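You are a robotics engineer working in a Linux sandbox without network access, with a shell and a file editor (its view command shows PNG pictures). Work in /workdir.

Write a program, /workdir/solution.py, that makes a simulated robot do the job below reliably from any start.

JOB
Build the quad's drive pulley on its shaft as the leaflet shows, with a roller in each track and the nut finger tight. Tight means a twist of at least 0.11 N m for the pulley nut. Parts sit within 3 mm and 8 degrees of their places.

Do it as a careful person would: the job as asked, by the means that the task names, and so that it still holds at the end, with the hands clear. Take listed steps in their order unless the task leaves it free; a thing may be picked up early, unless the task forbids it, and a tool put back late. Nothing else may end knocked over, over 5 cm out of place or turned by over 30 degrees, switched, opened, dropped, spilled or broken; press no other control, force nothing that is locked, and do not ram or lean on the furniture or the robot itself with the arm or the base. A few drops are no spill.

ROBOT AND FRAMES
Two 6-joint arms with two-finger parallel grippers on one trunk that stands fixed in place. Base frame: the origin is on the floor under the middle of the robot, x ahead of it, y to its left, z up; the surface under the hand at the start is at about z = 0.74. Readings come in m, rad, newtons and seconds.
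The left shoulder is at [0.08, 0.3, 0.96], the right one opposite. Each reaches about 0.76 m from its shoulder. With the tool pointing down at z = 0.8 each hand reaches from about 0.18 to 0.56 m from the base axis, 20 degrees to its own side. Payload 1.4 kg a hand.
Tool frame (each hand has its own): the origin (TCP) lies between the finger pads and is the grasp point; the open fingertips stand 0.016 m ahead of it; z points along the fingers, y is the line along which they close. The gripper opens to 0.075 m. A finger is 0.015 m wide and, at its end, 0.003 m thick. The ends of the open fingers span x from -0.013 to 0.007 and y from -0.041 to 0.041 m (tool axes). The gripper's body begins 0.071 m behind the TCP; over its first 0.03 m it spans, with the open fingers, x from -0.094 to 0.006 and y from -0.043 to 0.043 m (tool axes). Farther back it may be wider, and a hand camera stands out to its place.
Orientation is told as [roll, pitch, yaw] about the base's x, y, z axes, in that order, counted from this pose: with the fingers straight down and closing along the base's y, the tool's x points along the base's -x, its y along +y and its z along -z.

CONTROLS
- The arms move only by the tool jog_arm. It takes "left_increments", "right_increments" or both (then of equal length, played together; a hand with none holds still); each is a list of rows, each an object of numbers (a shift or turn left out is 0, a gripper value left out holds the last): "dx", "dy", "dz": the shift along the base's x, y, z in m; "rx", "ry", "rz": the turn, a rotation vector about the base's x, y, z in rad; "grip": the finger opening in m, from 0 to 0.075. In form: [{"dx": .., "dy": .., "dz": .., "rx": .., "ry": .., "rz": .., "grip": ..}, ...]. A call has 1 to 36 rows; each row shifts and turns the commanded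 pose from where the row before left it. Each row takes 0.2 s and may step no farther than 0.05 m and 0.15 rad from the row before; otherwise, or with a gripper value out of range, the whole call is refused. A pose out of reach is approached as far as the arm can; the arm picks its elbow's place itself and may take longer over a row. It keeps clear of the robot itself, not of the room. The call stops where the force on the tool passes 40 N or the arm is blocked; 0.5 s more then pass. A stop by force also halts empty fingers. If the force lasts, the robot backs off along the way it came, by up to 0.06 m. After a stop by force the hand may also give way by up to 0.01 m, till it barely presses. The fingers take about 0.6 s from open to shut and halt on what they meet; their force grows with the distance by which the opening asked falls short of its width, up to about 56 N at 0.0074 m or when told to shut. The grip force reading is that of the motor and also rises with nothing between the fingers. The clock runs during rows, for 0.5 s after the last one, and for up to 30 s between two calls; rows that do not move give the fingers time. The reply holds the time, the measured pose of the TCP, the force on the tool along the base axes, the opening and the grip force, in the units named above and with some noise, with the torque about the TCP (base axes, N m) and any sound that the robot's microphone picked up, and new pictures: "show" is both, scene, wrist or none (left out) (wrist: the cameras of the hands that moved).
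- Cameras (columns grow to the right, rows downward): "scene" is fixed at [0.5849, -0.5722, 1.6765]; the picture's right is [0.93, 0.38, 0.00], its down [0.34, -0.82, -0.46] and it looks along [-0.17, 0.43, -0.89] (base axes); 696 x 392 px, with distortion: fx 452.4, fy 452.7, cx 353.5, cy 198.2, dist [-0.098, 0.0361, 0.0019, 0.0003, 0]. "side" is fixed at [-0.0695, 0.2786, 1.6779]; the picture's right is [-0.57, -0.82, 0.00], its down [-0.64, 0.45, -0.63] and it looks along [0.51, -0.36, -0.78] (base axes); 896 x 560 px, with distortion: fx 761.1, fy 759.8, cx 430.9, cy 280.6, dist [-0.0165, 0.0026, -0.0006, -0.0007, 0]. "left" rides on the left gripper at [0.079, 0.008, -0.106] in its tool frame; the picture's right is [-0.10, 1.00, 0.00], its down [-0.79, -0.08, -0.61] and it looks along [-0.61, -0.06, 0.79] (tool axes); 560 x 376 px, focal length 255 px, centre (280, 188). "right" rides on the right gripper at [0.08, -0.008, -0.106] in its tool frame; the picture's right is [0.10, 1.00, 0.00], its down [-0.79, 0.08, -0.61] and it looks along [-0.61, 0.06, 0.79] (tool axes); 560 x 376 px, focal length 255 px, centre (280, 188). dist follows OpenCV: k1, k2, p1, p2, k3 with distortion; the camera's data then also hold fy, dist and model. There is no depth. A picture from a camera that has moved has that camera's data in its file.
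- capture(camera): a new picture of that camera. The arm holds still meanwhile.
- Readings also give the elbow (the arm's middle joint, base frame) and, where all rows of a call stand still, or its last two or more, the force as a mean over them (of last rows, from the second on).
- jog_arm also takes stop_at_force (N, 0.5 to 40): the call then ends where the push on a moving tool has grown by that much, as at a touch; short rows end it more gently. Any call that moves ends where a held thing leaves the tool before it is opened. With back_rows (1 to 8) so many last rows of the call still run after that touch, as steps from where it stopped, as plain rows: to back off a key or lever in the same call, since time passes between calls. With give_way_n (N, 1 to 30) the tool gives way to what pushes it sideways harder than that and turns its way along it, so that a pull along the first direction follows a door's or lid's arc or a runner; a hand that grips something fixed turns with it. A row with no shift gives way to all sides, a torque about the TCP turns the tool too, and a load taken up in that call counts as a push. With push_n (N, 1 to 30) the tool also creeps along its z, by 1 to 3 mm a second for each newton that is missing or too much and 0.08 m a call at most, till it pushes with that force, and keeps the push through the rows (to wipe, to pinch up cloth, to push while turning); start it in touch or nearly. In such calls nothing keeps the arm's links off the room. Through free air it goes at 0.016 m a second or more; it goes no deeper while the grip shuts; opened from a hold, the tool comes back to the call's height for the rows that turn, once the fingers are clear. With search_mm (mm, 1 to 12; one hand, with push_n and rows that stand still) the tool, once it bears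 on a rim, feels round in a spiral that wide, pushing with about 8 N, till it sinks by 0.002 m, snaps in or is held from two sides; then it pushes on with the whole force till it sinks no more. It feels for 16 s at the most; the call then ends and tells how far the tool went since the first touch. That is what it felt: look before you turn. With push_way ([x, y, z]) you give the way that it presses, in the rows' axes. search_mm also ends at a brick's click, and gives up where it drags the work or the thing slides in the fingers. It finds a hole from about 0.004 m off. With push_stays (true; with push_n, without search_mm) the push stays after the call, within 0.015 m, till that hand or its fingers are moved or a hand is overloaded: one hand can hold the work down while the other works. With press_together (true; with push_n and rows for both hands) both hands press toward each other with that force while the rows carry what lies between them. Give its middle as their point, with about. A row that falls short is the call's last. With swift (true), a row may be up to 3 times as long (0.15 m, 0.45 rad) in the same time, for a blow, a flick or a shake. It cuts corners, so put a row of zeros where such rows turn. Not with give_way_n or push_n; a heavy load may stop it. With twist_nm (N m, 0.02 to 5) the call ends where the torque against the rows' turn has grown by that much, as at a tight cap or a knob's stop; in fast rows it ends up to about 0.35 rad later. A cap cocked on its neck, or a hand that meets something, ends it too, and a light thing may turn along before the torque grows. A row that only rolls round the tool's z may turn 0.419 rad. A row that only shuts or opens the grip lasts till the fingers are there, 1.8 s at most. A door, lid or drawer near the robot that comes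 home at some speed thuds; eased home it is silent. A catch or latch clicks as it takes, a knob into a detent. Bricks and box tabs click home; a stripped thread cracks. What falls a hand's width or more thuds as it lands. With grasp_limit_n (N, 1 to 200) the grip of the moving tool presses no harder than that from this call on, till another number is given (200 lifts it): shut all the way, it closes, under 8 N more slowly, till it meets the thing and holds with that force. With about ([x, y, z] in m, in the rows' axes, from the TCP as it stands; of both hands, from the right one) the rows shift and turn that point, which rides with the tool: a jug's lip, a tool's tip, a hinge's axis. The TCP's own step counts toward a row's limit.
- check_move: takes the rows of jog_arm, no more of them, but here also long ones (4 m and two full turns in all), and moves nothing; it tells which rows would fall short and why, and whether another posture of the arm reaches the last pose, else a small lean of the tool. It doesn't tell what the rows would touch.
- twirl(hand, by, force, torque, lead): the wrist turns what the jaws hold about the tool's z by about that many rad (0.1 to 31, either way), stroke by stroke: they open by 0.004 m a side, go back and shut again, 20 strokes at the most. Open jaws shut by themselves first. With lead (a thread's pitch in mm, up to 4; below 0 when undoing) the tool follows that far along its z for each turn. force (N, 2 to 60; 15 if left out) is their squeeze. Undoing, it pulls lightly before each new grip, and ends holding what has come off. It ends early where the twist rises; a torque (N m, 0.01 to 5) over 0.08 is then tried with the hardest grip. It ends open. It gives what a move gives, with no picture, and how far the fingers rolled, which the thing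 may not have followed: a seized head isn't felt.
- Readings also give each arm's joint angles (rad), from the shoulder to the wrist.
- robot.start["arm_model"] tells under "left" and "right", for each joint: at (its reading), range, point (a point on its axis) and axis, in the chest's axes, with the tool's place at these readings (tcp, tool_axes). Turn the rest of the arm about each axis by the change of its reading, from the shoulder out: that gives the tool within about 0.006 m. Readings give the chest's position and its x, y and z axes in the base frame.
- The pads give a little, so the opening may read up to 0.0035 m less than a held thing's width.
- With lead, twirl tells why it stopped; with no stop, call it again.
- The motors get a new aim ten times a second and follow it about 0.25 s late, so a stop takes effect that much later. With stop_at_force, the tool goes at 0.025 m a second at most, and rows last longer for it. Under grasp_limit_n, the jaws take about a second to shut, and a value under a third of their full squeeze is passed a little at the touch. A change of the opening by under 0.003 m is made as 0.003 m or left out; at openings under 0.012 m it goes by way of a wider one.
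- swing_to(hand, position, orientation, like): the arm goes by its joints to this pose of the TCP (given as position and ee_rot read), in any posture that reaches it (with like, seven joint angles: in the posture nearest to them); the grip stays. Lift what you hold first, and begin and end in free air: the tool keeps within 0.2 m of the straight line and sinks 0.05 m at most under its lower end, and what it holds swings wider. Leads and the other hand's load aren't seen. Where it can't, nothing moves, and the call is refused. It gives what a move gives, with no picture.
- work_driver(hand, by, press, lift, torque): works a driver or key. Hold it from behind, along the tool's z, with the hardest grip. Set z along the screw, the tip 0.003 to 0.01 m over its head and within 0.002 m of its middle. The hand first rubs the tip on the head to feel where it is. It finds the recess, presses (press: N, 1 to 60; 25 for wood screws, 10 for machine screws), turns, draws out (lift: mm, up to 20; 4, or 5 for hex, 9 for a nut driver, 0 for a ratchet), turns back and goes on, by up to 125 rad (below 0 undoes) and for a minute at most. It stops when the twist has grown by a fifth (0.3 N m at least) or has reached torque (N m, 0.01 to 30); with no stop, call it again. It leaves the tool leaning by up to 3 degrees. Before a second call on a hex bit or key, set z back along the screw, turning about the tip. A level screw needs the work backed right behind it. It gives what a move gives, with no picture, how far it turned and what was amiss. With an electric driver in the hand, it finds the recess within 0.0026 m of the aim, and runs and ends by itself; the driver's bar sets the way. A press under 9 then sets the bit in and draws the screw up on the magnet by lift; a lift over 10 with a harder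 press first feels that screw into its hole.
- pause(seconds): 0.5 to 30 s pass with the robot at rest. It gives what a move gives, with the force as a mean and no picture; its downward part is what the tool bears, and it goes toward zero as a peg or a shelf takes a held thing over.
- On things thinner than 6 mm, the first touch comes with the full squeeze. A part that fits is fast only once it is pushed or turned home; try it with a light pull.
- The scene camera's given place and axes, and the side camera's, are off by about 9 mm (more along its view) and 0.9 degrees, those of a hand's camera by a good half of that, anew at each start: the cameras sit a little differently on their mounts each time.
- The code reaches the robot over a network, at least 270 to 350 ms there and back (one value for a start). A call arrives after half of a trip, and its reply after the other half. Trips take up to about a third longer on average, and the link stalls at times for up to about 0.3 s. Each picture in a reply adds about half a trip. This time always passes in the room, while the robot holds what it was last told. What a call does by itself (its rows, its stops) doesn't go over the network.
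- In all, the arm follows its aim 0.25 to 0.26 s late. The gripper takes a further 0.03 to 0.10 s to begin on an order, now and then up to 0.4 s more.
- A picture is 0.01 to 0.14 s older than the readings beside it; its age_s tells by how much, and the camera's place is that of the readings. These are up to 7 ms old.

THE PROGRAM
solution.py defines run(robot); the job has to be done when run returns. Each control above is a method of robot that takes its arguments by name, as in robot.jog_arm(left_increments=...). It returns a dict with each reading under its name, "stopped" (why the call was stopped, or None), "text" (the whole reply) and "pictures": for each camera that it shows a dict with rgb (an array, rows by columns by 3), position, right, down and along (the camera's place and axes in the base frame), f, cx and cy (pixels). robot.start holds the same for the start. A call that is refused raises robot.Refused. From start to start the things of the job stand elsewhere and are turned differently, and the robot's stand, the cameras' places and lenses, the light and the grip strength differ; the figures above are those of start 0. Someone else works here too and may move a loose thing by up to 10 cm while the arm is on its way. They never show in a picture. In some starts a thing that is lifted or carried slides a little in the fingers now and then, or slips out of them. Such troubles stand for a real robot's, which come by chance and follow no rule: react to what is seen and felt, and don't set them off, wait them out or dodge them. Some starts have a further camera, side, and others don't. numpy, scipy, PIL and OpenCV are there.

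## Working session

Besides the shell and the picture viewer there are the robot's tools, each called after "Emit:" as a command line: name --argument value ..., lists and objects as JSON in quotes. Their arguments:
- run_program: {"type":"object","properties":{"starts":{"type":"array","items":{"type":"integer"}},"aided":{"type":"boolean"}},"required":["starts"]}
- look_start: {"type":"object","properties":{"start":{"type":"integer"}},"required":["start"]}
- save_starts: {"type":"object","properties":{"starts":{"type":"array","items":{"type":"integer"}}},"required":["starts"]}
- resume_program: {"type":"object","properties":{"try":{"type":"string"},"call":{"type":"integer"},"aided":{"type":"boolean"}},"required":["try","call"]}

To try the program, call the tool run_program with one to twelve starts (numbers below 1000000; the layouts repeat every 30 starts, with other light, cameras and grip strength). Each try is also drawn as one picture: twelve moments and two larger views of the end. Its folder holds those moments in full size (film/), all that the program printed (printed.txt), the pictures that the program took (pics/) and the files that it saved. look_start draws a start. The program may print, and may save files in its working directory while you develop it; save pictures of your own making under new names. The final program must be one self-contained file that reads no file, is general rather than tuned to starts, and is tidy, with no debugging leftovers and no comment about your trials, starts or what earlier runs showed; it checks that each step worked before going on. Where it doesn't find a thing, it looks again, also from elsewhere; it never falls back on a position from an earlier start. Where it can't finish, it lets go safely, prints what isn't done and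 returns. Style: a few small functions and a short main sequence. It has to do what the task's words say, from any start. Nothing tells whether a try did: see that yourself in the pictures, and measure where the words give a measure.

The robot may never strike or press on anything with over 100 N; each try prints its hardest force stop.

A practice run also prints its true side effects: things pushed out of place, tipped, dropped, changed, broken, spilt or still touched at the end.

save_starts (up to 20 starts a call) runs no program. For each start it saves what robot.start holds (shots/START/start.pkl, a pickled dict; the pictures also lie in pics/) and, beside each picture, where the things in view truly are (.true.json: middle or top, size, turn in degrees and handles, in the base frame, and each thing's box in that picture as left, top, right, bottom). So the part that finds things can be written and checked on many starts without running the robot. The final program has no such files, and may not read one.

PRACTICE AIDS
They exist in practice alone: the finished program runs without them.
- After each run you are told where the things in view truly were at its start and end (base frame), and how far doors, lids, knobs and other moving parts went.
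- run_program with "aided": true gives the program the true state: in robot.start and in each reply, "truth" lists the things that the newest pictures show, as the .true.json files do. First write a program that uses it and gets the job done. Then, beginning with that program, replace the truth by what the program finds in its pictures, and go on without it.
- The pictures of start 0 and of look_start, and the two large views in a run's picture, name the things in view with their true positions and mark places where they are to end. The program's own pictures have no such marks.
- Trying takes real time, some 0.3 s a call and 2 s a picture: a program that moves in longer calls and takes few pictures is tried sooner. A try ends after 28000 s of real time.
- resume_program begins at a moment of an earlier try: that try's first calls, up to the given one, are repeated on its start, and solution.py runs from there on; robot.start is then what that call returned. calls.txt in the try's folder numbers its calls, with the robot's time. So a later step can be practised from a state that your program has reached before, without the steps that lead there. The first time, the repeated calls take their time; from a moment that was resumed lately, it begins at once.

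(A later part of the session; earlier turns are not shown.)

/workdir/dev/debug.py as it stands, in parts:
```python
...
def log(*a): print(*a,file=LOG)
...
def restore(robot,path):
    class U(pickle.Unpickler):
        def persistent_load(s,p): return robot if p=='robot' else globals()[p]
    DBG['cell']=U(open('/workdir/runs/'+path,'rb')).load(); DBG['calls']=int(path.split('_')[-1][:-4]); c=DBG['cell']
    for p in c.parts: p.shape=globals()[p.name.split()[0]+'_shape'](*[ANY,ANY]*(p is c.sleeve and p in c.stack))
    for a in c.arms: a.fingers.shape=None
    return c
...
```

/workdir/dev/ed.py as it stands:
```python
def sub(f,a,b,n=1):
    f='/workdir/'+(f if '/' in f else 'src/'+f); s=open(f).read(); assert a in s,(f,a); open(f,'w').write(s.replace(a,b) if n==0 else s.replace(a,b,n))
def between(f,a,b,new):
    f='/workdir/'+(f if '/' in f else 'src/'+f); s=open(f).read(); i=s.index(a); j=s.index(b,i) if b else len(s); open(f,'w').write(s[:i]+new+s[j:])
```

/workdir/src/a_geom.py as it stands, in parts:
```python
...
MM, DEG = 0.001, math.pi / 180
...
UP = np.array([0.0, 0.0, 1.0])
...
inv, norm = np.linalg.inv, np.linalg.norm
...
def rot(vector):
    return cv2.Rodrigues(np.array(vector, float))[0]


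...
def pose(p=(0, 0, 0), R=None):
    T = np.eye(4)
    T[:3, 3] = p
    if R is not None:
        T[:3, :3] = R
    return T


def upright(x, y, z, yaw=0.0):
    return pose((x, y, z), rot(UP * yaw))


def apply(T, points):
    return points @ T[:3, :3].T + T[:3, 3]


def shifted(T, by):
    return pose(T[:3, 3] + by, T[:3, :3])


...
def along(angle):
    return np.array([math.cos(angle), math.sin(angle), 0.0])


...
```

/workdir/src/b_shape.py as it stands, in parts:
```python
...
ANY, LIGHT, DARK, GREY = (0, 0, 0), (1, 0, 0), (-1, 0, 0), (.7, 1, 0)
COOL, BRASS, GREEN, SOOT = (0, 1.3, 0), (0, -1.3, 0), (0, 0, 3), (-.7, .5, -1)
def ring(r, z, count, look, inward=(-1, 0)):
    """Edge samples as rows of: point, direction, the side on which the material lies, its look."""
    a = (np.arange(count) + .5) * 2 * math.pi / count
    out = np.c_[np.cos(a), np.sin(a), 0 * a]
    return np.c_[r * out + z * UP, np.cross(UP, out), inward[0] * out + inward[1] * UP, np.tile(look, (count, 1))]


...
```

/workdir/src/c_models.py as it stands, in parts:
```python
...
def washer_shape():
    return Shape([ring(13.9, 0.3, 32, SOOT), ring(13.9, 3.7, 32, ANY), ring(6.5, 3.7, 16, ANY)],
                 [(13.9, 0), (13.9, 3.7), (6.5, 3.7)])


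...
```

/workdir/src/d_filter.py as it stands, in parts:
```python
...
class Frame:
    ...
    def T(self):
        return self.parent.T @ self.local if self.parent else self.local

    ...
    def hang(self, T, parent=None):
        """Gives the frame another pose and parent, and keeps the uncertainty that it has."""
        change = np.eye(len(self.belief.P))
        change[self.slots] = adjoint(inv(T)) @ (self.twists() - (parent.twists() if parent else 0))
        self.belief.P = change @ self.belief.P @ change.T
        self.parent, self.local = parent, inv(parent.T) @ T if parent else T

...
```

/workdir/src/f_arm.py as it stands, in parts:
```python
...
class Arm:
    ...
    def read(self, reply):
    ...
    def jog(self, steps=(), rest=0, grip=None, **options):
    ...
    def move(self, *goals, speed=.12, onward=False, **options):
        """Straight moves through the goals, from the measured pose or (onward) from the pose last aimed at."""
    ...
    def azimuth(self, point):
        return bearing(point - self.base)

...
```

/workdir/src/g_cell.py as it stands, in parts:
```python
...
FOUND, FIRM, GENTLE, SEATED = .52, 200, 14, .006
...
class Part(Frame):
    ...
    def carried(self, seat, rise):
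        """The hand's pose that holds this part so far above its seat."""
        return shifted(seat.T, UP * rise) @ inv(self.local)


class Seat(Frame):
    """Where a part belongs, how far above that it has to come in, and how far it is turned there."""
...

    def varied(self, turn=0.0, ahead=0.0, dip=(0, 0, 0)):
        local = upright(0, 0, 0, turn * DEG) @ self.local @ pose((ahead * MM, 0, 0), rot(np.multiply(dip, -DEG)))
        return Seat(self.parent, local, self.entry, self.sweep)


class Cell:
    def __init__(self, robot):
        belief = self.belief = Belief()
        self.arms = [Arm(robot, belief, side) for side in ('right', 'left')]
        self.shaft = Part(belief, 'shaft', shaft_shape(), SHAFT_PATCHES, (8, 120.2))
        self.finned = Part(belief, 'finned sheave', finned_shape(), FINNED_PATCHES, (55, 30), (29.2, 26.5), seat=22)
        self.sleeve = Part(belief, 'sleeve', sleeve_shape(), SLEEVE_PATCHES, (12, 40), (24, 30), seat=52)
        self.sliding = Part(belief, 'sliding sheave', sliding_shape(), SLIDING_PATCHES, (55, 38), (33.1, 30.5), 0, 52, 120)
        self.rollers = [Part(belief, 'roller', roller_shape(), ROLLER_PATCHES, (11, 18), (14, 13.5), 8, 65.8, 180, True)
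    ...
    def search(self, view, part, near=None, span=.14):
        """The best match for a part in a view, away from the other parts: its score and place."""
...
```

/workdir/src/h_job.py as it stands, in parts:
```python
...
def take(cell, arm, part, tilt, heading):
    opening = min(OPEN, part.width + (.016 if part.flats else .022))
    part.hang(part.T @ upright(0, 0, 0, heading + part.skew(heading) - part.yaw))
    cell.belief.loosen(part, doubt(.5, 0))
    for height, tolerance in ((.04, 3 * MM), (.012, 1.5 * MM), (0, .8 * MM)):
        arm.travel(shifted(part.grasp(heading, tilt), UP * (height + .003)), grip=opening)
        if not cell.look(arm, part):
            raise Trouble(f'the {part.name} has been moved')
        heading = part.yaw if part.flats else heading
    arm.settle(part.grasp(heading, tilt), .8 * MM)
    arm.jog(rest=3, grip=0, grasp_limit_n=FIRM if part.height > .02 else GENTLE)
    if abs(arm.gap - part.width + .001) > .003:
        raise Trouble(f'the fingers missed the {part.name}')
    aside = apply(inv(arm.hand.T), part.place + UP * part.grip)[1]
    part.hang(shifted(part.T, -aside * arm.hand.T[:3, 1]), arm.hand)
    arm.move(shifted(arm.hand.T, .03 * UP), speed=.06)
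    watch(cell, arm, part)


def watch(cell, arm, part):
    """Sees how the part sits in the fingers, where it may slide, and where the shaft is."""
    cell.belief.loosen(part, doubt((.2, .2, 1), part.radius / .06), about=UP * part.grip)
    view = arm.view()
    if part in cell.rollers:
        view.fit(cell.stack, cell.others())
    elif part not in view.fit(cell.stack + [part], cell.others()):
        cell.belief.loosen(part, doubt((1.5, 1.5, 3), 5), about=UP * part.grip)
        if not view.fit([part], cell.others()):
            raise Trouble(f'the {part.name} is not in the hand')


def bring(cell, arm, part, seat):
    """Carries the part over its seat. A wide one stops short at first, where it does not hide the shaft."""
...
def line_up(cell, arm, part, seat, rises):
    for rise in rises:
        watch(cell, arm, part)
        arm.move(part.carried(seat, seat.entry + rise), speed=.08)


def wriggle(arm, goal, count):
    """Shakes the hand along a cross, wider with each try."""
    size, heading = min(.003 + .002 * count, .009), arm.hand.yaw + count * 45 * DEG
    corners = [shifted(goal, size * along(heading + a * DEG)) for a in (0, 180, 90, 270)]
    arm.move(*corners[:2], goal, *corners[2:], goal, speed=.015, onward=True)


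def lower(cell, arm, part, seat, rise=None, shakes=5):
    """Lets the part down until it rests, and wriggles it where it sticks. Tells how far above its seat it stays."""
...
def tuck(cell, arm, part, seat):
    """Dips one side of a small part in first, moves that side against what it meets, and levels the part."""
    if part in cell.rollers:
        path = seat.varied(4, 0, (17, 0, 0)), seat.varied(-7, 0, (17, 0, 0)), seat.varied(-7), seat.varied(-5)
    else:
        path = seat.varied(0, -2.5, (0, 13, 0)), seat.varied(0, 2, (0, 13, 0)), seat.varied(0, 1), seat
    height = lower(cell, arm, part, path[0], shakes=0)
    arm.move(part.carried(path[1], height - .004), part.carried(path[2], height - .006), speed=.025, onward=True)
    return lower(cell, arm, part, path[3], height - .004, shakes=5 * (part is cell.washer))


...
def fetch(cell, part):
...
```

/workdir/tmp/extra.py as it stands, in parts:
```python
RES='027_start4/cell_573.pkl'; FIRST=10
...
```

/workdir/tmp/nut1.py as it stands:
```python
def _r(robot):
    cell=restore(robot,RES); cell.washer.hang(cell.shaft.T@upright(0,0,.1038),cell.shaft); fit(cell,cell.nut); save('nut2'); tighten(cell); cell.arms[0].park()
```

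Emit:
resume_program --try "027_start4" --call 573 --aided true

```text
start 4: the program ran to its end; ended at 878 s after 39 calls; force stops 0; side effects: cv nut is still touched; picture: runs/029_start4/film.png
truly, at the start (base frame, m): finned sheave middle [0.341, 0.144, 0.755], turned 167.0 degrees; pulley sleeve middle [0.581, 0.346, 0.76], turned 115.0 degrees; sliding sheave middle [0.614, 0.235, 0.759], turned -114.0 degrees; roller weight middle [0.455, -0.031, 0.757], turned 0.0 degrees; roller weight middle [0.455, -0.075, 0.757], turned 0.0 degrees; roller weight middle [0.455, -0.119, 0.757], turned 0.0 degrees; roller weight middle [0.499, -0.031, 0.757], turned 0.0 degrees; roller weight middle [0.499, -0.075, 0.757], turned 0.0 degrees; roller weight middle [0.499, -0.119, 0.757], turned 0.0 degrees; ramp plate middle [0.642, -0.013, 0.752], turned -32.0 degrees; pulley washer middle [0.468, -0.197, 0.758], turned -90.0 degrees; pulley nut middle [0.468, -0.253, 0.761], turned -90.0 degrees
truly, at the end (base frame, m): finned sheave middle [0.498, 0.1, 0.777], turned 167.0 degrees; sliding sheave middle [0.498, 0.1, 0.811], turned 162.0 degrees; ramp plate middle [0.498, 0.1, 0.83], turned 41.0 degrees; pulley washer middle [0.499, 0.101, 0.845], turned -57.0 degrees; pulley nut middle [0.502, 0.099, 0.905], turned -75.0 degrees; pulley leaflet middle [0.837, 0.322, 0.873], turned -87.0 degrees
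<run_path>.Trouble: the nut is not in the hand
```

```bash
cd /workdir && dev/lc 029 'PLAN' 1,45 | grep -v 'travel\|line_up d\|take' | sed 's/sli [0-9.]* | ram [0-9.]* | was [0-9.]* |//' | cut -c1-140;  dev/vs '029*' "(230,110,340,220)" 4 1.4 5 7 9 10
```

```text
PLAN nut [470.2 -251.2 757.2] right [40.0 0.7 75.8]
  v6 c593 line_up/watch:  nut 0.32 [3.2 -3.0 154.3] l0.2 y75.4 err[-2.2 1.9 1.1] t0 y-15.0
  v7 c595 line_up/watch:  nut 0.33 [0.5 -0.7 146.0] l0.1 y75.9 err[-3.0 2.2 0.8] t0 y-15.0
  v8 c597 line_up/watch:  nut 0.33 [0.3 0.8 142.4] l0.2 y75.9 err[-3.1 1.7 1.2] t0 y-15.0
  v9 c599 line_up/watch:  nut 0.24 [-4.0 -0.6 124.6] l12.5 y76.1 err[-2.8 2.0 1.3] t12 y-14.0
601 r tuck/lower d[1.1 -0.2 -1.5] L[-0.9 0.2 1.1] Fz0 g18.5/15 nut[-1.4 -2.3 125.4] 13.1 
602 r tuck/lower d[0 0 -5.0] L[0.4 1.0 5.8] Fz1 g18.5/15 nut[0 -1.4 125.2] 13.5 
603 r tuck/lower d[0 0 -5.0] L[0.4 0.8 7.4] Fz0 g18.5/15 nut[0 -1.5 121.8] 13.7 
604 r tuck/lower d[0 0 -5.0] L[1.0 0.8 11.4] Fz3 g18.5/14 nut[0.6 -1.4 120.9] 14.0 
605 r tuck/lower d[0 0 9.6] L[0.8 0.4 2.8] Fz-2 g18.5/15 nut[0.4 -1.9 121.9] 13.8 
606 r catch_thread/tuck d[2.5 7.5 -2.5] L[1.3 -0.5 7.7] Fz-4 g18.5/15 nut[1.9 0.6 122.7] 1.1 
607 r tuck/lower d[-0.4 -0.9 -3.1] L[3.2 0.7 10.2] Fz2 g18.5/15 nut[3.4 1.0 122.2] 1.3 
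608 r tuck/lower d[0 0 8.3] L[0.9 -0.4 2.4] Fz-3 g18.5/15 nut[1.0 -0.3 122.6] 0.8 
609 r catch_thread d[-2.7 4.3 -5.5]rz-60 L[1.6 -1.1 5.5] Fz-1 g18.5/14 nut[1.7 -1.8 123.1] 0.6 
610 r catch_thread d[0 0.6 17.6] L[1.0 -1.0 3.2] Fz-0 g18.5/15 nut[1.1 -1.2 138.4] 0.4 
611 r insert d[1.1 -1.0 27.2] L[0.5 -1.2 -1.4] Fz-3 g18.5/15 nut[1.6 -2.5 161.0] 0.5 
  v10 c612 line_up/watch:  nut(NO) 0.13 [2.1 -2.5 162.1] l0.6 y16.0 err[-4.5 2.2 1.9] t17 y-75.0
  v11 c612 line_up/watch: nut(NO) 0.13 [2.1 -2.5 162.1] l0.6 y16.0 err[-4.5 2.2 1.9] t17 y-75.0
TROUBLE the nut is not in the hand line_up/watch
<run_path>.Trouble: the nut is not in the hand
```

View /workdir/tmp/a.png

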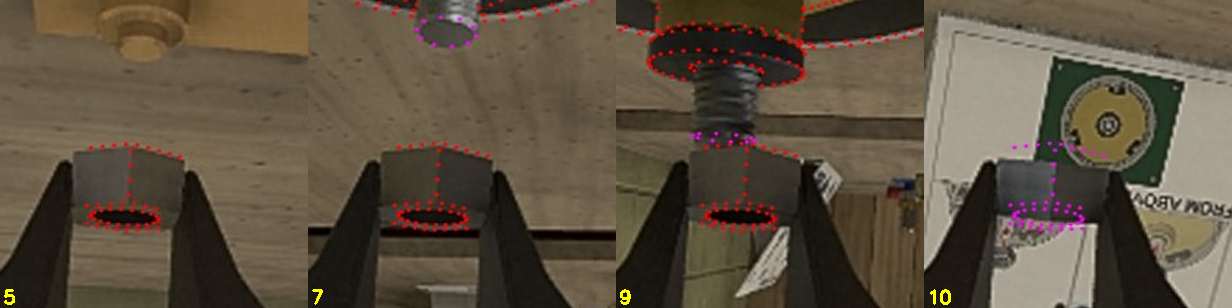

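```bash
cd /workdir && cat > tmp/nut2.py <<'E'
def _r(robot):
    cell=restore(robot,RES); cell.washer.hang(cell.shaft.T@upright(0,0,.1038),cell.shaft); nut=cell.nut
    arm,seat=fetch(cell,nut); arm.jog(rest=2,grip=0,grasp_limit_n=FIRM); bring(cell,arm,nut,seat); line_up(cell,arm,nut,seat,(.011,.008))
    def at():
        p=apply(inv(seat.T),nut.place)*1000; return f'{p[0]+2:.1f},{p[1]:.1f},{p[2]-15.3:.1f}'
    for dip,a0,lat in [(0,a,l) for a in(-2.5,-1) for l in(0,1,-1)]+[(12,a,l) for a in(-3.5,-2) for l in(0,1.2,-1.2)]:
        S=lambda a,d,l=lat: Seat(seat.parent,seat.varied(0,a-2,(0,d,0)).local@pose((0,l*MM,0)),seat.entry)
        s=S(a0,dip); arm.move(nut.carried(s,.0153+.012)); arm.move(nut.carried(s,.0153+.007)); arm.move(nut.carried(s,.0153+.003),speed=.03); out=[]
        for k in range(1,5): arm.move(nut.carried(s,.0153+.003-k*.004),speed=.03,onward=True); out.append(at())
        if dip:
            for a,d in((0,dip),(0,dip/2),(0,0)): arm.move(nut.carried(S(a,d),.0153-.011),speed=.025,onward=True); out.append('|'+at())
        arm.move(nut.carried(S(a0,dip),.0153+.015),speed=.05,onward=True)
        log('TR',dip,a0,lat,':',*out,'up',at())
    watch(cell,arm,nut)
E
dev/rs 027 nut0 10 1 tmp/nut2.py
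```

```text
1207 solution.py
027_start4 573
573 822.1 s jog_arm
```

Emit:
resume_program --try "027_start4" --call 573 --aided true

```text
start 4: the program ran to its end; ended at 997 s after 142 calls; force stops 0; side effects: cv nut is still touched; picture: runs/030_start4/film.png
truly, at the start (base frame, m): finned sheave middle [0.341, 0.144, 0.755], turned 167.0 degrees; pulley sleeve middle [0.581, 0.346, 0.76], turned 115.0 degrees; sliding sheave middle [0.614, 0.235, 0.759], turned -114.0 degrees; roller weight middle [0.455, -0.031, 0.757], turned 0.0 degrees; roller weight middle [0.455, -0.075, 0.757], turned 0.0 degrees; roller weight middle [0.455, -0.119, 0.757], turned 0.0 degrees; roller weight middle [0.499, -0.031, 0.757], turned 0.0 degrees; roller weight middle [0.499, -0.075, 0.757], turned 0.0 degrees; roller weight middle [0.499, -0.119, 0.757], turned 0.0 degrees; ramp plate middle [0.642, -0.013, 0.752], turned -32.0 degrees; pulley washer middle [0.468, -0.197, 0.758], turned -90.0 degrees; pulley nut middle [0.468, -0.253, 0.761], turned -90.0 degrees
truly, at the end (base frame, m): finned sheave middle [0.498, 0.1, 0.777], turned 167.0 degrees; sliding sheave middle [0.498, 0.1, 0.811], turned 162.0 degrees; ramp plate middle [0.498, 0.1, 0.83], turned 41.0 degrees; pulley washer middle [0.499, 0.101, 0.845], turned -57.0 degrees; pulley nut middle [0.499, 0.1, 0.873], turned -14.0 degrees; pulley leaflet middle [0.837, 0.322, 0.873], turned -87.0 degrees
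```

```bash
cd /workdir && grep '^TR' runs/030*/log.txt; grep watch runs/030*/log.txt | tail -3 | sed 's/.*| nut/nut/'
```

```text
TR 0 -2.5 0 : -0.0,-1.1,8.5 -0.7,-0.3,2.4 -1.1,-2.2,-0.9 -1.4,-2.5,-2.9 up -0.2,-2.3,14.5
TR 0 -2.5 1 : -0.9,0.8,2.3 -0.6,0.6,-0.2 0.0,-6.7,-0.3 1.5,-6.7,0.3 up -3.6,-2.5,13.6
TR 0 -2.5 -1 : -1.1,-0.9,2.8 -0.8,-1.2,-2.1 -0.6,-1.0,-2.1 -0.5,-1.0,-2.5 up 0.1,-1.8,10.6
TR 0 -1 0 : -1.3,-0.6,2.3 1.6,-1.2,1.0 1.9,-2.7,0.5 1.9,-4.7,-0.1 up -1.6,-0.5,14.4
TR 0 -1 1 : -0.6,0.2,-1.2 -1.8,-1.8,-1.4 -0.5,-0.0,-2.2 -0.3,0.1,-2.4 up -1.1,1.2,3.7
TR 0 -1 -1 : 0.4,-1.7,7.3 -0.3,-1.6,3.2 -0.8,-1.7,-1.8 -0.9,-2.1,-2.3 up -1.6,-1.5,12.8
TR 12 -3.5 0 : -4.4,0.8,1.8 -4.5,-0.3,-0.5 -2.6,-1.6,-1.7 -0.6,-2.6,-1.5 |0.3,-1.5,-1.6 |0.8,-0.6,-1.8 |0.4,0.2,-2.2 up -0.2,-2.7,2.8
TR 12 -3.5 1.2 : -2.2,0.7,0.9 -0.3,-1.4,0.5 -0.6,-1.8,-1.6 -0.5,-1.8,-1.6 |0.5,0.3,-2.1 |0.2,0.3,-2.3 |-0.7,0.4,-2.1 up -1.4,-2.7,0.6
TR 12 -3.5 -1.2 : -2.0,-2.9,0.7 -1.8,-2.7,0.6 -1.7,-2.6,0.4 -1.7,-2.6,-0.1 |-1.6,-2.4,0.3 |-5.4,2.2,9.9 |-6.2,5.3,16.9 up -9.3,6.2,36.2
TR 12 -2 0 : -0.1,-0.2,1.5 0.2,-1.9,1.3 1.5,-2.5,1.6 2.9,-3.2,1.1 |3.2,-2.9,1.2 |5.0,-3.2,0.6 |6.0,-3.2,1.0 up -1.5,0.7,6.7
TR 12 -2 1.2 : -0.6,1.4,2.5 -0.2,0.1,1.5 1.4,-1.1,1.9 2.2,-1.4,1.7 |2.9,-0.1,1.4 |4.2,-0.3,0.8 |4.9,0.1,0.5 up -1.6,1.6,9.8
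TR 12 -2 -1.2 : -1.9,-2.6,3.1 -0.7,-2.1,1.3 -0.1,-3.6,1.2 1.1,-5.1,1.4 |1.8,-5.1,1.4 |2.8,-4.3,0.8 |3.3,-4.8,1.4 up -3.5,-3.5,10.2
nut 0.27 [-0.7 -0.1 127.9] l0.2 y75.9 err[-3.1 1.8 1.7] t1 y-15.0
nut(NO) 0.07 [-0.1 -4.5 130.1] l11.0 y76.0 err[-3.8 -1.5 1.8] t3 y-14.0
  v11 c715 _r/watch: nut 0.17 [-0.2 -4.7 129.2] l4.3 y77.2 err[-3.8 -1.2 1.0] t3 y-14.0
```

```bash
cd /workdir && dev/lc 030 'TR 12 -3.5 0' 8,24 | cut -c1-150
```

```text
666 r _r d[0 0 -4.0] L[3.4 1.8 11.1] Fz3 g17.8/56 nut[1.2 -3.0 119.7] 13.2 
667 r _r d[0.9 3.4 2.0] L[0.9 0.1 8.7] Fz2 g17.8/56 nut[-0.6 -1.4 119.2] 12.9 
668 r _r d[0.7 1.8 0.8] L[0.9 -0.6 8.6] Fz2 Tz0.10 g17.8/56 nut[-0.7 -1.8 119.0] 7.5 
669 r _r d[0.7 1.9 0.6] L[0.6 -1.4 8.8] Fz1 g17.8/56 nut[-1.0 -2.6 119.2] 1.5 
670 r _r d[-2.3 -7.1 24.5] L[4.2 1.2 -14.4] Fz-3 g17.8/56 nut[1.8 -4.1 121.9] 11.6 
TR 12 -3.5 1.2 : -2.2,0.7,0.9 -0.3,-1.4,0.5 -0.6,-1.8,-1.6 -0.5,-1.8,-1.6 |0.5,0.3,-2.1 |0.2,0.3,-2.3 |-0.7,0.4,-2.1 up -1.4,-2.7,0.6
671 r _r d[-1.8 -1.8 11.4] L[1.8 1.4 -11.0] Fz-8 g17.8/56 nut[1.8 -4.5 122.3] 11.7 
672 r _r d[-1.8 -1.4 6.0] L[1.9 1.2 -5.5] Fz-10 Tz-0.11 g17.8/56 nut[1.9 -4.6 122.8] 12.0 
673 r _r d[-2.0 -1.2 1.6] L[1.8 1.0 -2.1] Fz-9 g17.8/56 nut[1.7 -4.7 122.3] 12.0 
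674 r _r d[0 0 -4.0] L[1.9 1.0 1.6] Fz-7 Tz-0.15 g17.8/56 nut[1.8 -4.7 122.0] 12.1 
675 r _r d[0 0 -4.0] L[1.7 1.2 5.4] Fz-6 g17.8/56 nut[1.7 -4.4 121.9] 12.5 
676 r _r d[0 0 -4.0] L[1.7 1.2 9.2] Fz-5 Tz-0.10 g17.8/56 nut[1.7 -4.3 121.7] 12.8 
677 r _r d[0 0 -4.0] L[1.7 1.0 12.7] Fz-4 Tz-0.12 g17.8/57 nut[1.6 -4.3 121.2] 13.2 
678 r _r d[0.9 3.4 2.0] L[0.6 -2.1 11.1] Fz-8 g17.8/56 nut[1.5 -4.2 121.6] 13.0 
679 r _r d[0.7 1.8 0.8] L[-4.3 -4.7 20.9] Fz-1 g17.8/56 nut[-3.9 -6.7 131.1] 6.9 
680 r _r d[0.8 1.9 0.6] L[-7.3 -4.9 28.0] Fz1 g17.8/56 nut[-7.1 -6.7 138.2] 2.6 
681 r _r d[-2.3 -7.1 24.5] L[-8.1 -4.1 21.3] Fz-1 g17.8/56 nut[-8.8 -9.6 157.5] 12.6 
```

```bash
cd /workdir && PYTHONPATH=dev python - <<'E'
from ed import *
between('g_cell.py','    def varied(','class Cell','''    def varied(self, turn=0.0, shift=(0, 0, 0), dip=(0, 0, 0)):
        """The seat moved round the shaft, shifted and tipped, in degrees and mm."""
        change = pose(np.multiply(shift, MM), rot(np.multiply(dip, -DEG)))
        return Seat(self.parent, upright(0, 0, 0, turn * DEG) @ self.local @ change, self.entry, self.sweep)


''')
between('h_job.py','''    if part in cell.rollers:
        path =''','    height = lower(cell, arm, part, path[0]','''    if part in cell.rollers:
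        path = seat.varied(4, dip=(17, 0, 0)), seat.varied(-7, dip=(17, 0, 0)), seat.varied(-7), seat.varied(-5)
    else:
        out = along(arm.azimuth(seat.place) - seat.yaw)
        dip = 12 * np.cross(UP, out)
        path = seat.varied(0, -4.5 * out, dip), seat.varied(0, -2 * out, dip), seat.varied(0, -2 * out), seat.varied(0, -2 * out)
''')
sub('h_job.py','''    """Shakes the hand along a cross, wider with each try."""
''','''    """Shakes the hand along a cross, wider with each try. The cross lies nearer, as a pressing arm spreads."""
''')
sub('h_job.py','''    corners = [shifted(goal, size * along(heading + a * DEG)) for a in (0, 180, 90, 270)]
    arm.move(*corners[:2], goal, *corners[2:], goal, speed=.015, onward=True)''','''    middle = shifted(goal, -.003 * along(arm.azimuth(goal[:3, 3])))
    corners = [shifted(middle, size * along(heading + a * DEG)) for a in (0, 180, 90, 270)]
    arm.move(*corners[:2], middle, *corners[2:], middle, speed=.015, onward=True)''')
sub('h_job.py','grasp_limit_n=FIRM if part.height > .02 else GENTLE)','grasp_limit_n=GENTLE if part in cell.rollers else FIRM)')
sub('c_models.py','ring(13.9, 0.3, 32, SOOT), ring(13.9, 3.7, 32, ANY)','ring(14, 0.3, 32, SOOT), ring(14, 3.7, 32, ANY)')
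E
dev/rs 027 nut0 10 1 tmp/nut1.py
```

```text
1199 solution.py
027_start4 573
573 822.1 s jog_arm
```

Emit:
resume_program --try "027_start4" --call 573 --aided true

```text
start 4: the program ran to its end; ended at 1935 s after 618 calls; force stops 0; side effects: none; picture: runs/031_start4/film.png
truly, at the start (base frame, m): finned sheave middle [0.341, 0.144, 0.755], turned 167.0 degrees; pulley sleeve middle [0.581, 0.346, 0.76], turned 115.0 degrees; sliding sheave middle [0.614, 0.235, 0.759], turned -114.0 degrees; roller weight middle [0.455, -0.031, 0.757], turned 0.0 degrees; roller weight middle [0.455, -0.075, 0.757], turned 0.0 degrees; roller weight middle [0.455, -0.119, 0.757], turned 0.0 degrees; roller weight middle [0.499, -0.031, 0.757], turned 0.0 degrees; roller weight middle [0.499, -0.075, 0.757], turned 0.0 degrees; roller weight middle [0.499, -0.119, 0.757], turned 0.0 degrees; ramp plate middle [0.642, -0.013, 0.752], turned -32.0 degrees; pulley washer middle [0.468, -0.197, 0.758], turned -90.0 degrees; pulley nut middle [0.468, -0.253, 0.761], turned -90.0 degrees
truly, at the end (base frame, m): finned sheave middle [0.498, 0.1, 0.777], turned 167.0 degrees; sliding sheave middle [0.498, 0.1, 0.811], turned 162.0 degrees; ramp plate middle [0.498, 0.1, 0.83], turned 41.0 degrees; pulley washer middle [0.498, 0.101, 0.845], turned -57.0 degrees; pulley nut middle [0.498, 0.1, 0.852], turned -13.0 degrees; pulley leaflet middle [0.837, 0.322, 0.873], turned -87.0 degrees
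<run_path>.Trouble: the fingers missed the nut
```

```bash
cd /workdir && dev/lc 031 'PLAN' 1,75 | grep -v 'travel\|line_up\|take' | sed 's/sli [0-9.]* | ram [0-9.]* | was [0-9.]* |//' | cut -c1-170 | head -42
```

```text
PLAN nut [470.1 -251.2 757.4] right [40.0 0.7 75.8]
599 r tuck/lower d[1.5 -0.7 -4.5] L[0.3 -0.5 5.6] Fz-1 g17.8/57 nut[-3.0 -3.6 130.0] 12.3 
600 r tuck/lower d[0 0 -5.0] L[1.1 -0.1 6.6] Fz1 g17.8/58 nut[-2.1 -3.1 126.0] 12.3 
601 r tuck/lower d[0 0 -5.0] L[0.6 0.3 6.8] Fz0 g17.8/56 nut[-2.6 -2.7 121.2] 12.4 
602 r tuck/lower d[0 0 -5.0] L[2.3 0.3 9.4] Fz2 g17.8/57 nut[-0.9 -2.7 118.9] 12.8 
603 r tuck/lower d[0 0 -5.0] L[2.6 1.4 14.1] Fz4 g17.8/57 nut[-0.5 -1.5 118.6] 13.2 
604 r tuck/lower d[0 0 12.3] L[2.1 0.2 3.1] Fz-1 g17.8/57 nut[-1.1 -2.8 119.9] 12.6 
605 r catch_thread/tuck d[4.9 4.3 -2.4] L[-0.6 -0.7 8.0] Fz-1 g17.8/57 nut[-1.9 -1.8 120.7] 1.2 
606 r tuck/lower d[-0.2 0.1 -3.1] L[-0.6 -0.3 10.8] Fz-0 g17.8/57 nut[-2.1 -1.4 120.4] 1.2 
607 r tuck/lower d[0 0 8.8] L[-0.5 -0.9 3.1] Fz-3 g17.8/57 nut[-2.0 -1.9 121.5] 1.1 
608 r catch_thread d[-0.7 4.9 -5.5]rz-60 L[-2.2 0.4 6.1] Fz-1 g17.8/57 nut[-1.9 -0.3 121.8] 0.3 
609 r catch_thread d[-0.1 0.7 18.1] L[-0.4 -1.4 -8.2] Fz-2 g17.8/58 nut[-0.5 -1.7 125.5] 0.8 
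610 r insert d[-0.4 -1.4 15.8] L[-0.4 -0.4 -1.7] Fz-2 g17.8/58 nut[-0.9 -2.2 147.8] 0.8 
615 r tuck/lower d[-2.5 0.3 -4.8] L[-0.9 -0.8 -1.0] Fz1 g17.8/57 nut[-4.2 -4.0 123.2] 11.8 
616 r tuck/lower d[-0.1 0 -5.0] L[-0.1 0.1 1.4] Fz1 g17.8/57 nut[-3.4 -3.0 120.7] 12.2 
617 r tuck/lower d[0 0 -5.0] L[1.7 0.7 5.7] Fz2 g18.2/56 nut[-1.4 -2.2 120.1] 12.8 
618 r tuck/lower d[0 0 -5.0] L[1.5 1.0 10.3] Fz5 g18.2/57 nut[-1.7 -1.9 119.8] 12.9 
619 r tuck/lower d[0 0 8.5] L[1.5 1.3 2.6] Fz-1 g18.2/56 nut[-1.8 -1.6 120.5] 12.8 
620 r catch_thread/tuck d[4.8 4.2 -2.4] L[-1.6 -1.1 6.5] Fz2 g17.8/57 nut[-2.9 -2.2 120.3] 1.3 
621 r tuck/lower d[-0.2 0.1 -3.0] L[-1.4 -1.2 9.5] Fz3 g17.8/57 nut[-2.9 -2.2 120.3] 1.3 
622 r tuck/lower d[0 0 7.5] L[-1.5 -1.2 2.5] Fz-1 g17.8/56 nut[-3.0 -2.3 120.8] 1.2 
623 r catch_thread d[-1.1 5.3 -5.8]rz-60 L[-2.4 -1.2 5.3] Fz1 Tz0.13 g17.8/58 nut[-2.4 -1.9 120.6] 0.7 
624 r catch_thread d[0.1 0.9 17.2] L[-3.7 -0.8 -10.9] Fz-6 Tz0.10 g17.8/57 nut[-3.6 -0.7 121.6] 0.6 
625 r catch_thread d[0 0 -12.0] L[-3.7 -0.4 0.2] Fz1 g17.8/57 nut[-3.6 -0.3 120.8] 0.6 
626 r let_go d[0 0 0] L[-1.3 -1.2 -0.3] Fz-1 g33.0/0 
  v12 c629 let_go:  nut 0.24 [-0.1 -0.7 118.9] l0.1 y18.2 err[-2.8 3.0 0.7] t0 y-73.0
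SAVED nut2 629
  v13 c632 tighten:  nut 0.26 [-0.3 -0.7 118.9] l0.1 y18.4 err[-3.0 3.1 0.8] t0 y-73.0
633 l tighten d[-0.6 -0.9 -24.8] L[0.2 -0.8 2.6] Fz1 g31.7/0 
634 l tighten/stroke d[0.8 -3.7 1.0]rz43 L[-0.5 -0.6 -2.8] Fz-1 g31.7/0 
  v14 c635 tighten/stroke: sha 0.00[495.0 104.0] |  nut 0.19 [-0.5 -0.5 119.0] l0.1 y18.1 err[-3.4 3.5 0.8] t0 y-73.0
636 l stroke/settle d[-0.5 2.1 -1.5] L[1.0 -0.7 0.8] Fz-0 g31.7/0 
637 l stroke/settle d[-1.0 0.7 -0.8] L[-1.4 0.8 -4.1] Fz1 g31.7/0 
638 l stroke/settle d[1.4 -0.8 4.0] L[-0.6 0.7 -2.0] Fz-2 g31.7/0 
639 l stroke/settle d[0.6 -0.7 2.1] L[0.3 -0.1 0.1] Fz-2 g31.7/0 
640 l tighten/stroke d[0 0 0] L[-0.4 -0.2 0.8] Fz0 g18.2/21 
641 l tighten/stroke d[4.6 6.9 0.8]rz-102 L[-1.3 0.3 -0.8] Fz-1 g18.2/22 
642 l tighten/stroke d[0 0 0] L[0.6 0.2 -0.2] Fz-1 g33.3/0 
643 l tighten/stroke d[-5.1 -8.0 0.8]rz120 L[0.7 -1.9 5.1] Fz0 g33.3/0 
  v15 c644 tighten/stroke:  nut 0.21 [-0.4 -0.5 118.4] l0.0 y-84.7 err[-3.6 3.6 1.2] t0 y-175.0
645 l stroke/settle d[0.2 1.6 -8.1] L[-0.9 -0.5 -0.7] Fz-1 g33.3/0 
646 l stroke/settle d[0.9 0.5 0.7] L[0.4 -0.2 0.3] Fz-0 g33.3/0 
```

```bash
cd /workdir && python - <<'E'
import re
L=open('/workdir/runs/031_start4/log.txt').read().split('\n'); i=[k for k,l in enumerate(L) if 'SAVED nut2' in l][0]; out=[]; cur=''
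for l in L[i:]:
    m=re.search(r'\| nut(\S*) (\S+) \[(\S+) (\S+) (\S+)\].* y(\S+) err\[\S+ \S+ (\S+)\] t(\d+) y(\S+)',l)
    if m: out.append(cur); cur=f"{l.split()[0]}{m[1]} s{m[2]} z{m[5]} e{m[7]} y{m[9]}"
    m=re.search(r'stroke d\S+ \S+ \S+\]rz(-\d+) lag\[(.*?)\] (Fz\S+) (Tz\S+) (g\S+)(.*)',l)
    if m: cur+=f" rz{m[1]} lagyaw{m[2].split()[-1]} {m[4]} {m[5]}{m[6][:50]}"
out.append(cur); print(len(out)); print('\n'.join(out[2:60:3])); print('...'); print('\n'.join(out[-16:]))
E
tail -22 runs/031_start4/log.txt | head -14 | cut -c1-200
```

```text
78
v14 s0.19 z119.0 e0.8 y-73.0 rz-102 lagyaw0.0 Tz0.05 g18.2/22 
v17 s0.21 z117.2 e1.0 y-55.0 rz-120 lagyaw0.1 Tz0.07 g18.2/21 
v20 s0.25 z115.4 e1.2 y-55.0 rz-120 lagyaw0.6 Tz0.01 g18.2/21 
v23 s0.23 z113.6 e1.4 y-56.0 rz-120 lagyaw0.6 Tz0.05 g18.2/21 
v26 s0.20 z111.9 e0.7 y-55.0 rz-120 lagyaw0.5 Tz0.05 g18.2/21 
v29(NO) s0.09 z110.5 e1.3 y-55.0 rz-121 lagyaw0.4 Tz0.05 g18.2/21 
v32 s0.18 z110.9 e3.7 y-13.0 rz-101 lagyaw99.5 Tz-0.08 g18.2/21 stopped in row 3 (left hand): the torque grew by 
v35 s0.22 z111.2 e4.0 y-13.0 rz-99 lagyaw97.8 Tz0.08 g18.2/23 stopped in row 3 (left hand): the torque grew by 
v38(NO) s0.12 z111.3 e4.1 y-13.0 rz-80 lagyaw39.6 Tz-0.02 g18.2/22 stopped in row 13 (left hand): the torque grew by
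v41 s0.22 z111.3 e4.1 y-13.0 rz-99 lagyaw98.0 Tz0.01 g18.5/23 stopped in row 3 (left hand): the torque grew by 
v44(NO) s0.11 z111.1 e3.9 y-13.0 rz-100 lagyaw99.9 Tz-0.04 g18.5/22 stopped in row 3 (left hand): the torque grew by 
v47 s0.14 z111.2 e4.0 y-13.0 rz-87 lagyaw40.0 Tz0.04 g18.2/21 stopped in row 15 (left hand): the torque grew by
v50 s0.13 z111.0 e3.8 y-13.0 rz-70 lagyaw40.6 Tz0.02 g18.2/22 stopped in row 11 (left hand): the torque grew by
v53 s0.19 z111.2 e4.0 y-13.0 rz-100 lagyaw97.7 Tz0.11 g18.5/23 stopped in row 3 (left hand): the torque grew by 
v56 s0.16 z111.1 e3.9 y-13.0 rz-99 lagyaw98.4 Tz-0.01 g18.5/23 stopped in row 3 (left hand): the torque grew by 
v59 s0.20 z111.3 e4.1 y-13.0 rz-101 lagyaw99.5 Tz-0.04 g18.2/22 stopped in row 3 (left hand): the torque grew by 
v62 s0.22 z111.2 e4.0 y-13.0 rz-98 lagyaw81.2 Tz-0.04 g11.6/25 stopped in row 5 (left hand): the held thing left
v65 s0.18 z111.2 e4.0 y-13.0 rz-99 lagyaw77.9 Tz0.00 g0.0/0 stopped in row 6 (left hand): the held thing left
v68 s0.19 z111.2 e4.0 y-13.0 rz-101 lagyaw100.0 Tz0.08 g18.2/23 stopped in row 3 (left hand): the torque grew by 
v71 s0.19 z111.3 e4.1 y-13.0 rz-98 lagyaw39.2 Tz0.04 g18.5/21 stopped in row 18 (left hand): the torque grew by
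...
v74 s0.16 z111.2 e4.0 y-13.0 rz-89 lagyaw13.2 Tz0.02 g0.0/18 stopped in row 21 (left hand): the held thing lef
v75 s0.14 z111.2 e4.0 y-13.0 rz-73 lagyaw39.2 Tz0.04 g18.2/22 stopped in row 11 (left hand): the torque grew by
v76 s0.23 z111.3 e4.1 y-13.0 rz-100 lagyaw2.9 Tz-0.07 g0.0/36 stopped in row 26 (left hand): the held thing lef
v77(NO) s0.10 z110.9 e3.7 y-13.0 rz-123 lagyaw99.3 Tz0.01 g18.2/22 stopped in row 8 (left hand): the torque grew by 
v78 s0.17 z110.9 e3.7 y-13.0 rz-99 lagyaw98.3 Tz0.07 g18.5/22 stopped in row 3 (left hand): the torque grew by 
v79 s0.20 z111.1 e3.9 y-13.0 rz-99 lagyaw96.6 Tz0.17 g18.8/23 stopped in row 3 (left hand): the torque grew by 
v80 s0.19 z111.2 e4.0 y-13.0 rz-98 lagyaw77.0 Tz0.03 g11.2/26 stopped in row 6 (left hand): the held thing left
v81 s0.15 z111.3 e4.1 y-13.0 rz-77 lagyaw39.9 Tz0.01 g18.2/22 stopped in row 13 (left hand): the torque grew by
v82 s0.21 z111.2 e4.0 y-13.0 rz-100 lagyaw99.1 Tz0.05 g18.2/22 stopped in row 3 (left hand): the torque grew by 
v83 s0.19 z111.2 e4.0 y-13.0 rz-99 lagyaw76.7 Tz0.02 g11.2/26 stopped in row 7 (left hand): the held thing left
v84 s0.15 z111.3 e4.1 y-13.0 rz-77 lagyaw39.9 Tz0.03 g18.2/20 stopped in row 12 (left hand): the torque grew by
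v85 s0.20 z111.3 e4.1 y-13.0 rz-100 lagyaw99.7 Tz0.10 g18.2/21 stopped in row 3 (left hand): the torque grew by 
v86 s0.19 z111.2 e4.0 y-13.0 rz-100 lagyaw98.7 Tz0.01 g18.5/23 stopped in row 3 (left hand): the torque grew by 
v87 s0.17 z111.2 e4.0 y-13.0 rz-99 lagyaw97.3 Tz0.10 g18.5/22 stopped in row 3 (left hand): the torque grew by 
v88 s0.21 z111.3 e4.1 y-13.0 rz-98 lagyaw-1.1 Tz0.04 g0.3/0 stopped in row 26 (left hand): the held thing lef
v89 s0.15 z111.3 e4.1 y-13.0
1185 1927s l tighten/stroke d[10.8 10.9 0.3]rz120 lag[0.4 2.4 0.3 -0.1 0.6 0.2] Fz-1 Tz-0.09 g33.3/0 
  v89 c1186 tighten/stroke: sli 0.62 | ram 0.23 | was 0.45 | nut 0.15 [-1.0 -0.5 111.3] l0.0 y-89.2 err[-4.1 3.8 4.1] t0 y-13.0
1187 1929s l stroke/settle d[-12.0 -7.9 -5.1] lag[1.4 0.2 -1.9 0.6 -0.2 0.2] Fz1 Tz-0.04 g33.3/0 
1188 1930s l stroke/settle d[-1.4 -0.2 1.9] lag[-1.3 -0.2 -2.2 -0.2 0.5 -0.2] Fz-0 Tz0.00 g33.3/0 
1189 1931s l stroke/settle d[1.3 0.2 2.2] lag[-1.4 0.6 -0.9 -0.0 0.2 -0.2] Fz-2 Tz-0.02 g33.3/0 
1190 1932s l stroke/settle d[1.4 -0.6 0.9] lag[0.8 -0.6 1.8 0.0 -0.5 0.2] Fz1 Tz-0.03 g33.3/0 
1191 1935s l tighten/stroke d[0.0 0.0 0.0] lag[0.6 1.3 5.4 0.1 -0.4 0.1] Fz-0 Tz0.03 g11.2/29 
TROUBLE the fingers missed the nut tighten/stroke
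Traceback (most recent call last):
  File "solution.py", line 1195, in run
    try: _r(robot); save('end')
         ~~^^^^^^^
  File "solution.py", line 1199, in _r
    cell=restore(robot,RES); cell.washer.hang(cell.shaft.T@upright(0,0,.1038),cell.shaft); fit(cell,cell.nut); save('nut2'); tighten(cell); cell.arms[0].park()
```

```bash
cd /workdir && grep -ci 'crack\|thud\|click' runs/031_start4/log.txt; grep -m3 -n 'torque grew' runs/031_start4/log.txt | cut -c1-330; n=$(grep -m1 'torque grew' runs/031_start4/log.txt | cut -d' ' -f1); echo $n; cat > solution.py <<'E'
import numpy as np
def run(robot):
    p=np.array(robot.start['left_position']); y0=robot.start['left_ee_rot'][2]
    def go(d,n):
        out=[]
        for k in range(n):
            r=robot.jog_arm(left_increments=[{'rz':np.radians(d)},{},{},{}],about=[.004,-.004,0]); out.append(f"{np.degrees(r['left_ee_rot'][2]-y0):.1f}:{r['left_ft_torque'][2]:.2f}/{r['left_finger_gap']*1000:.1f}")
        r=robot.jog_arm(left_increments=[{}],show='wrist'); print(d,*out,[(t['centre'],t['yaw']) for t in r['truth'] if 'nut' in t['name']])
    go(1,12); go(-1,20); go(1,20)
E
```

```text
0
191:761 1247s l tighten/stroke d[3.8 5.7 1.3]rz-120 lag[-4.4 1.1 -0.4 -0.6 1.8 40.6] Fz0 Tz-0.02 g18.2/21 stopped in row 23 (left hand): the torque grew by the amount asked; the commanded pose is now the measured one
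198:768 1257s l tighten/stroke d[2.5 5.2 0.8]rz-101 lag[-1.9 -4.9 0.1 -2.0 3.4 99.5] Fz0 Tz-0.08 g18.2/21 stopped in row 3 (left hand): the torque grew by the amount asked; the commanded pose is now the measured one
207:777 1269s l tighten/stroke d[4.4 4.3 0.6]rz-100 lag[-4.9 -4.4 -0.8 -2.3 4.4 99.1] Fz-0 Tz0.02 g18.5/23 stopped in row 3 (left hand): the torque grew by the amount asked; the commanded pose is now the measured one
761
```

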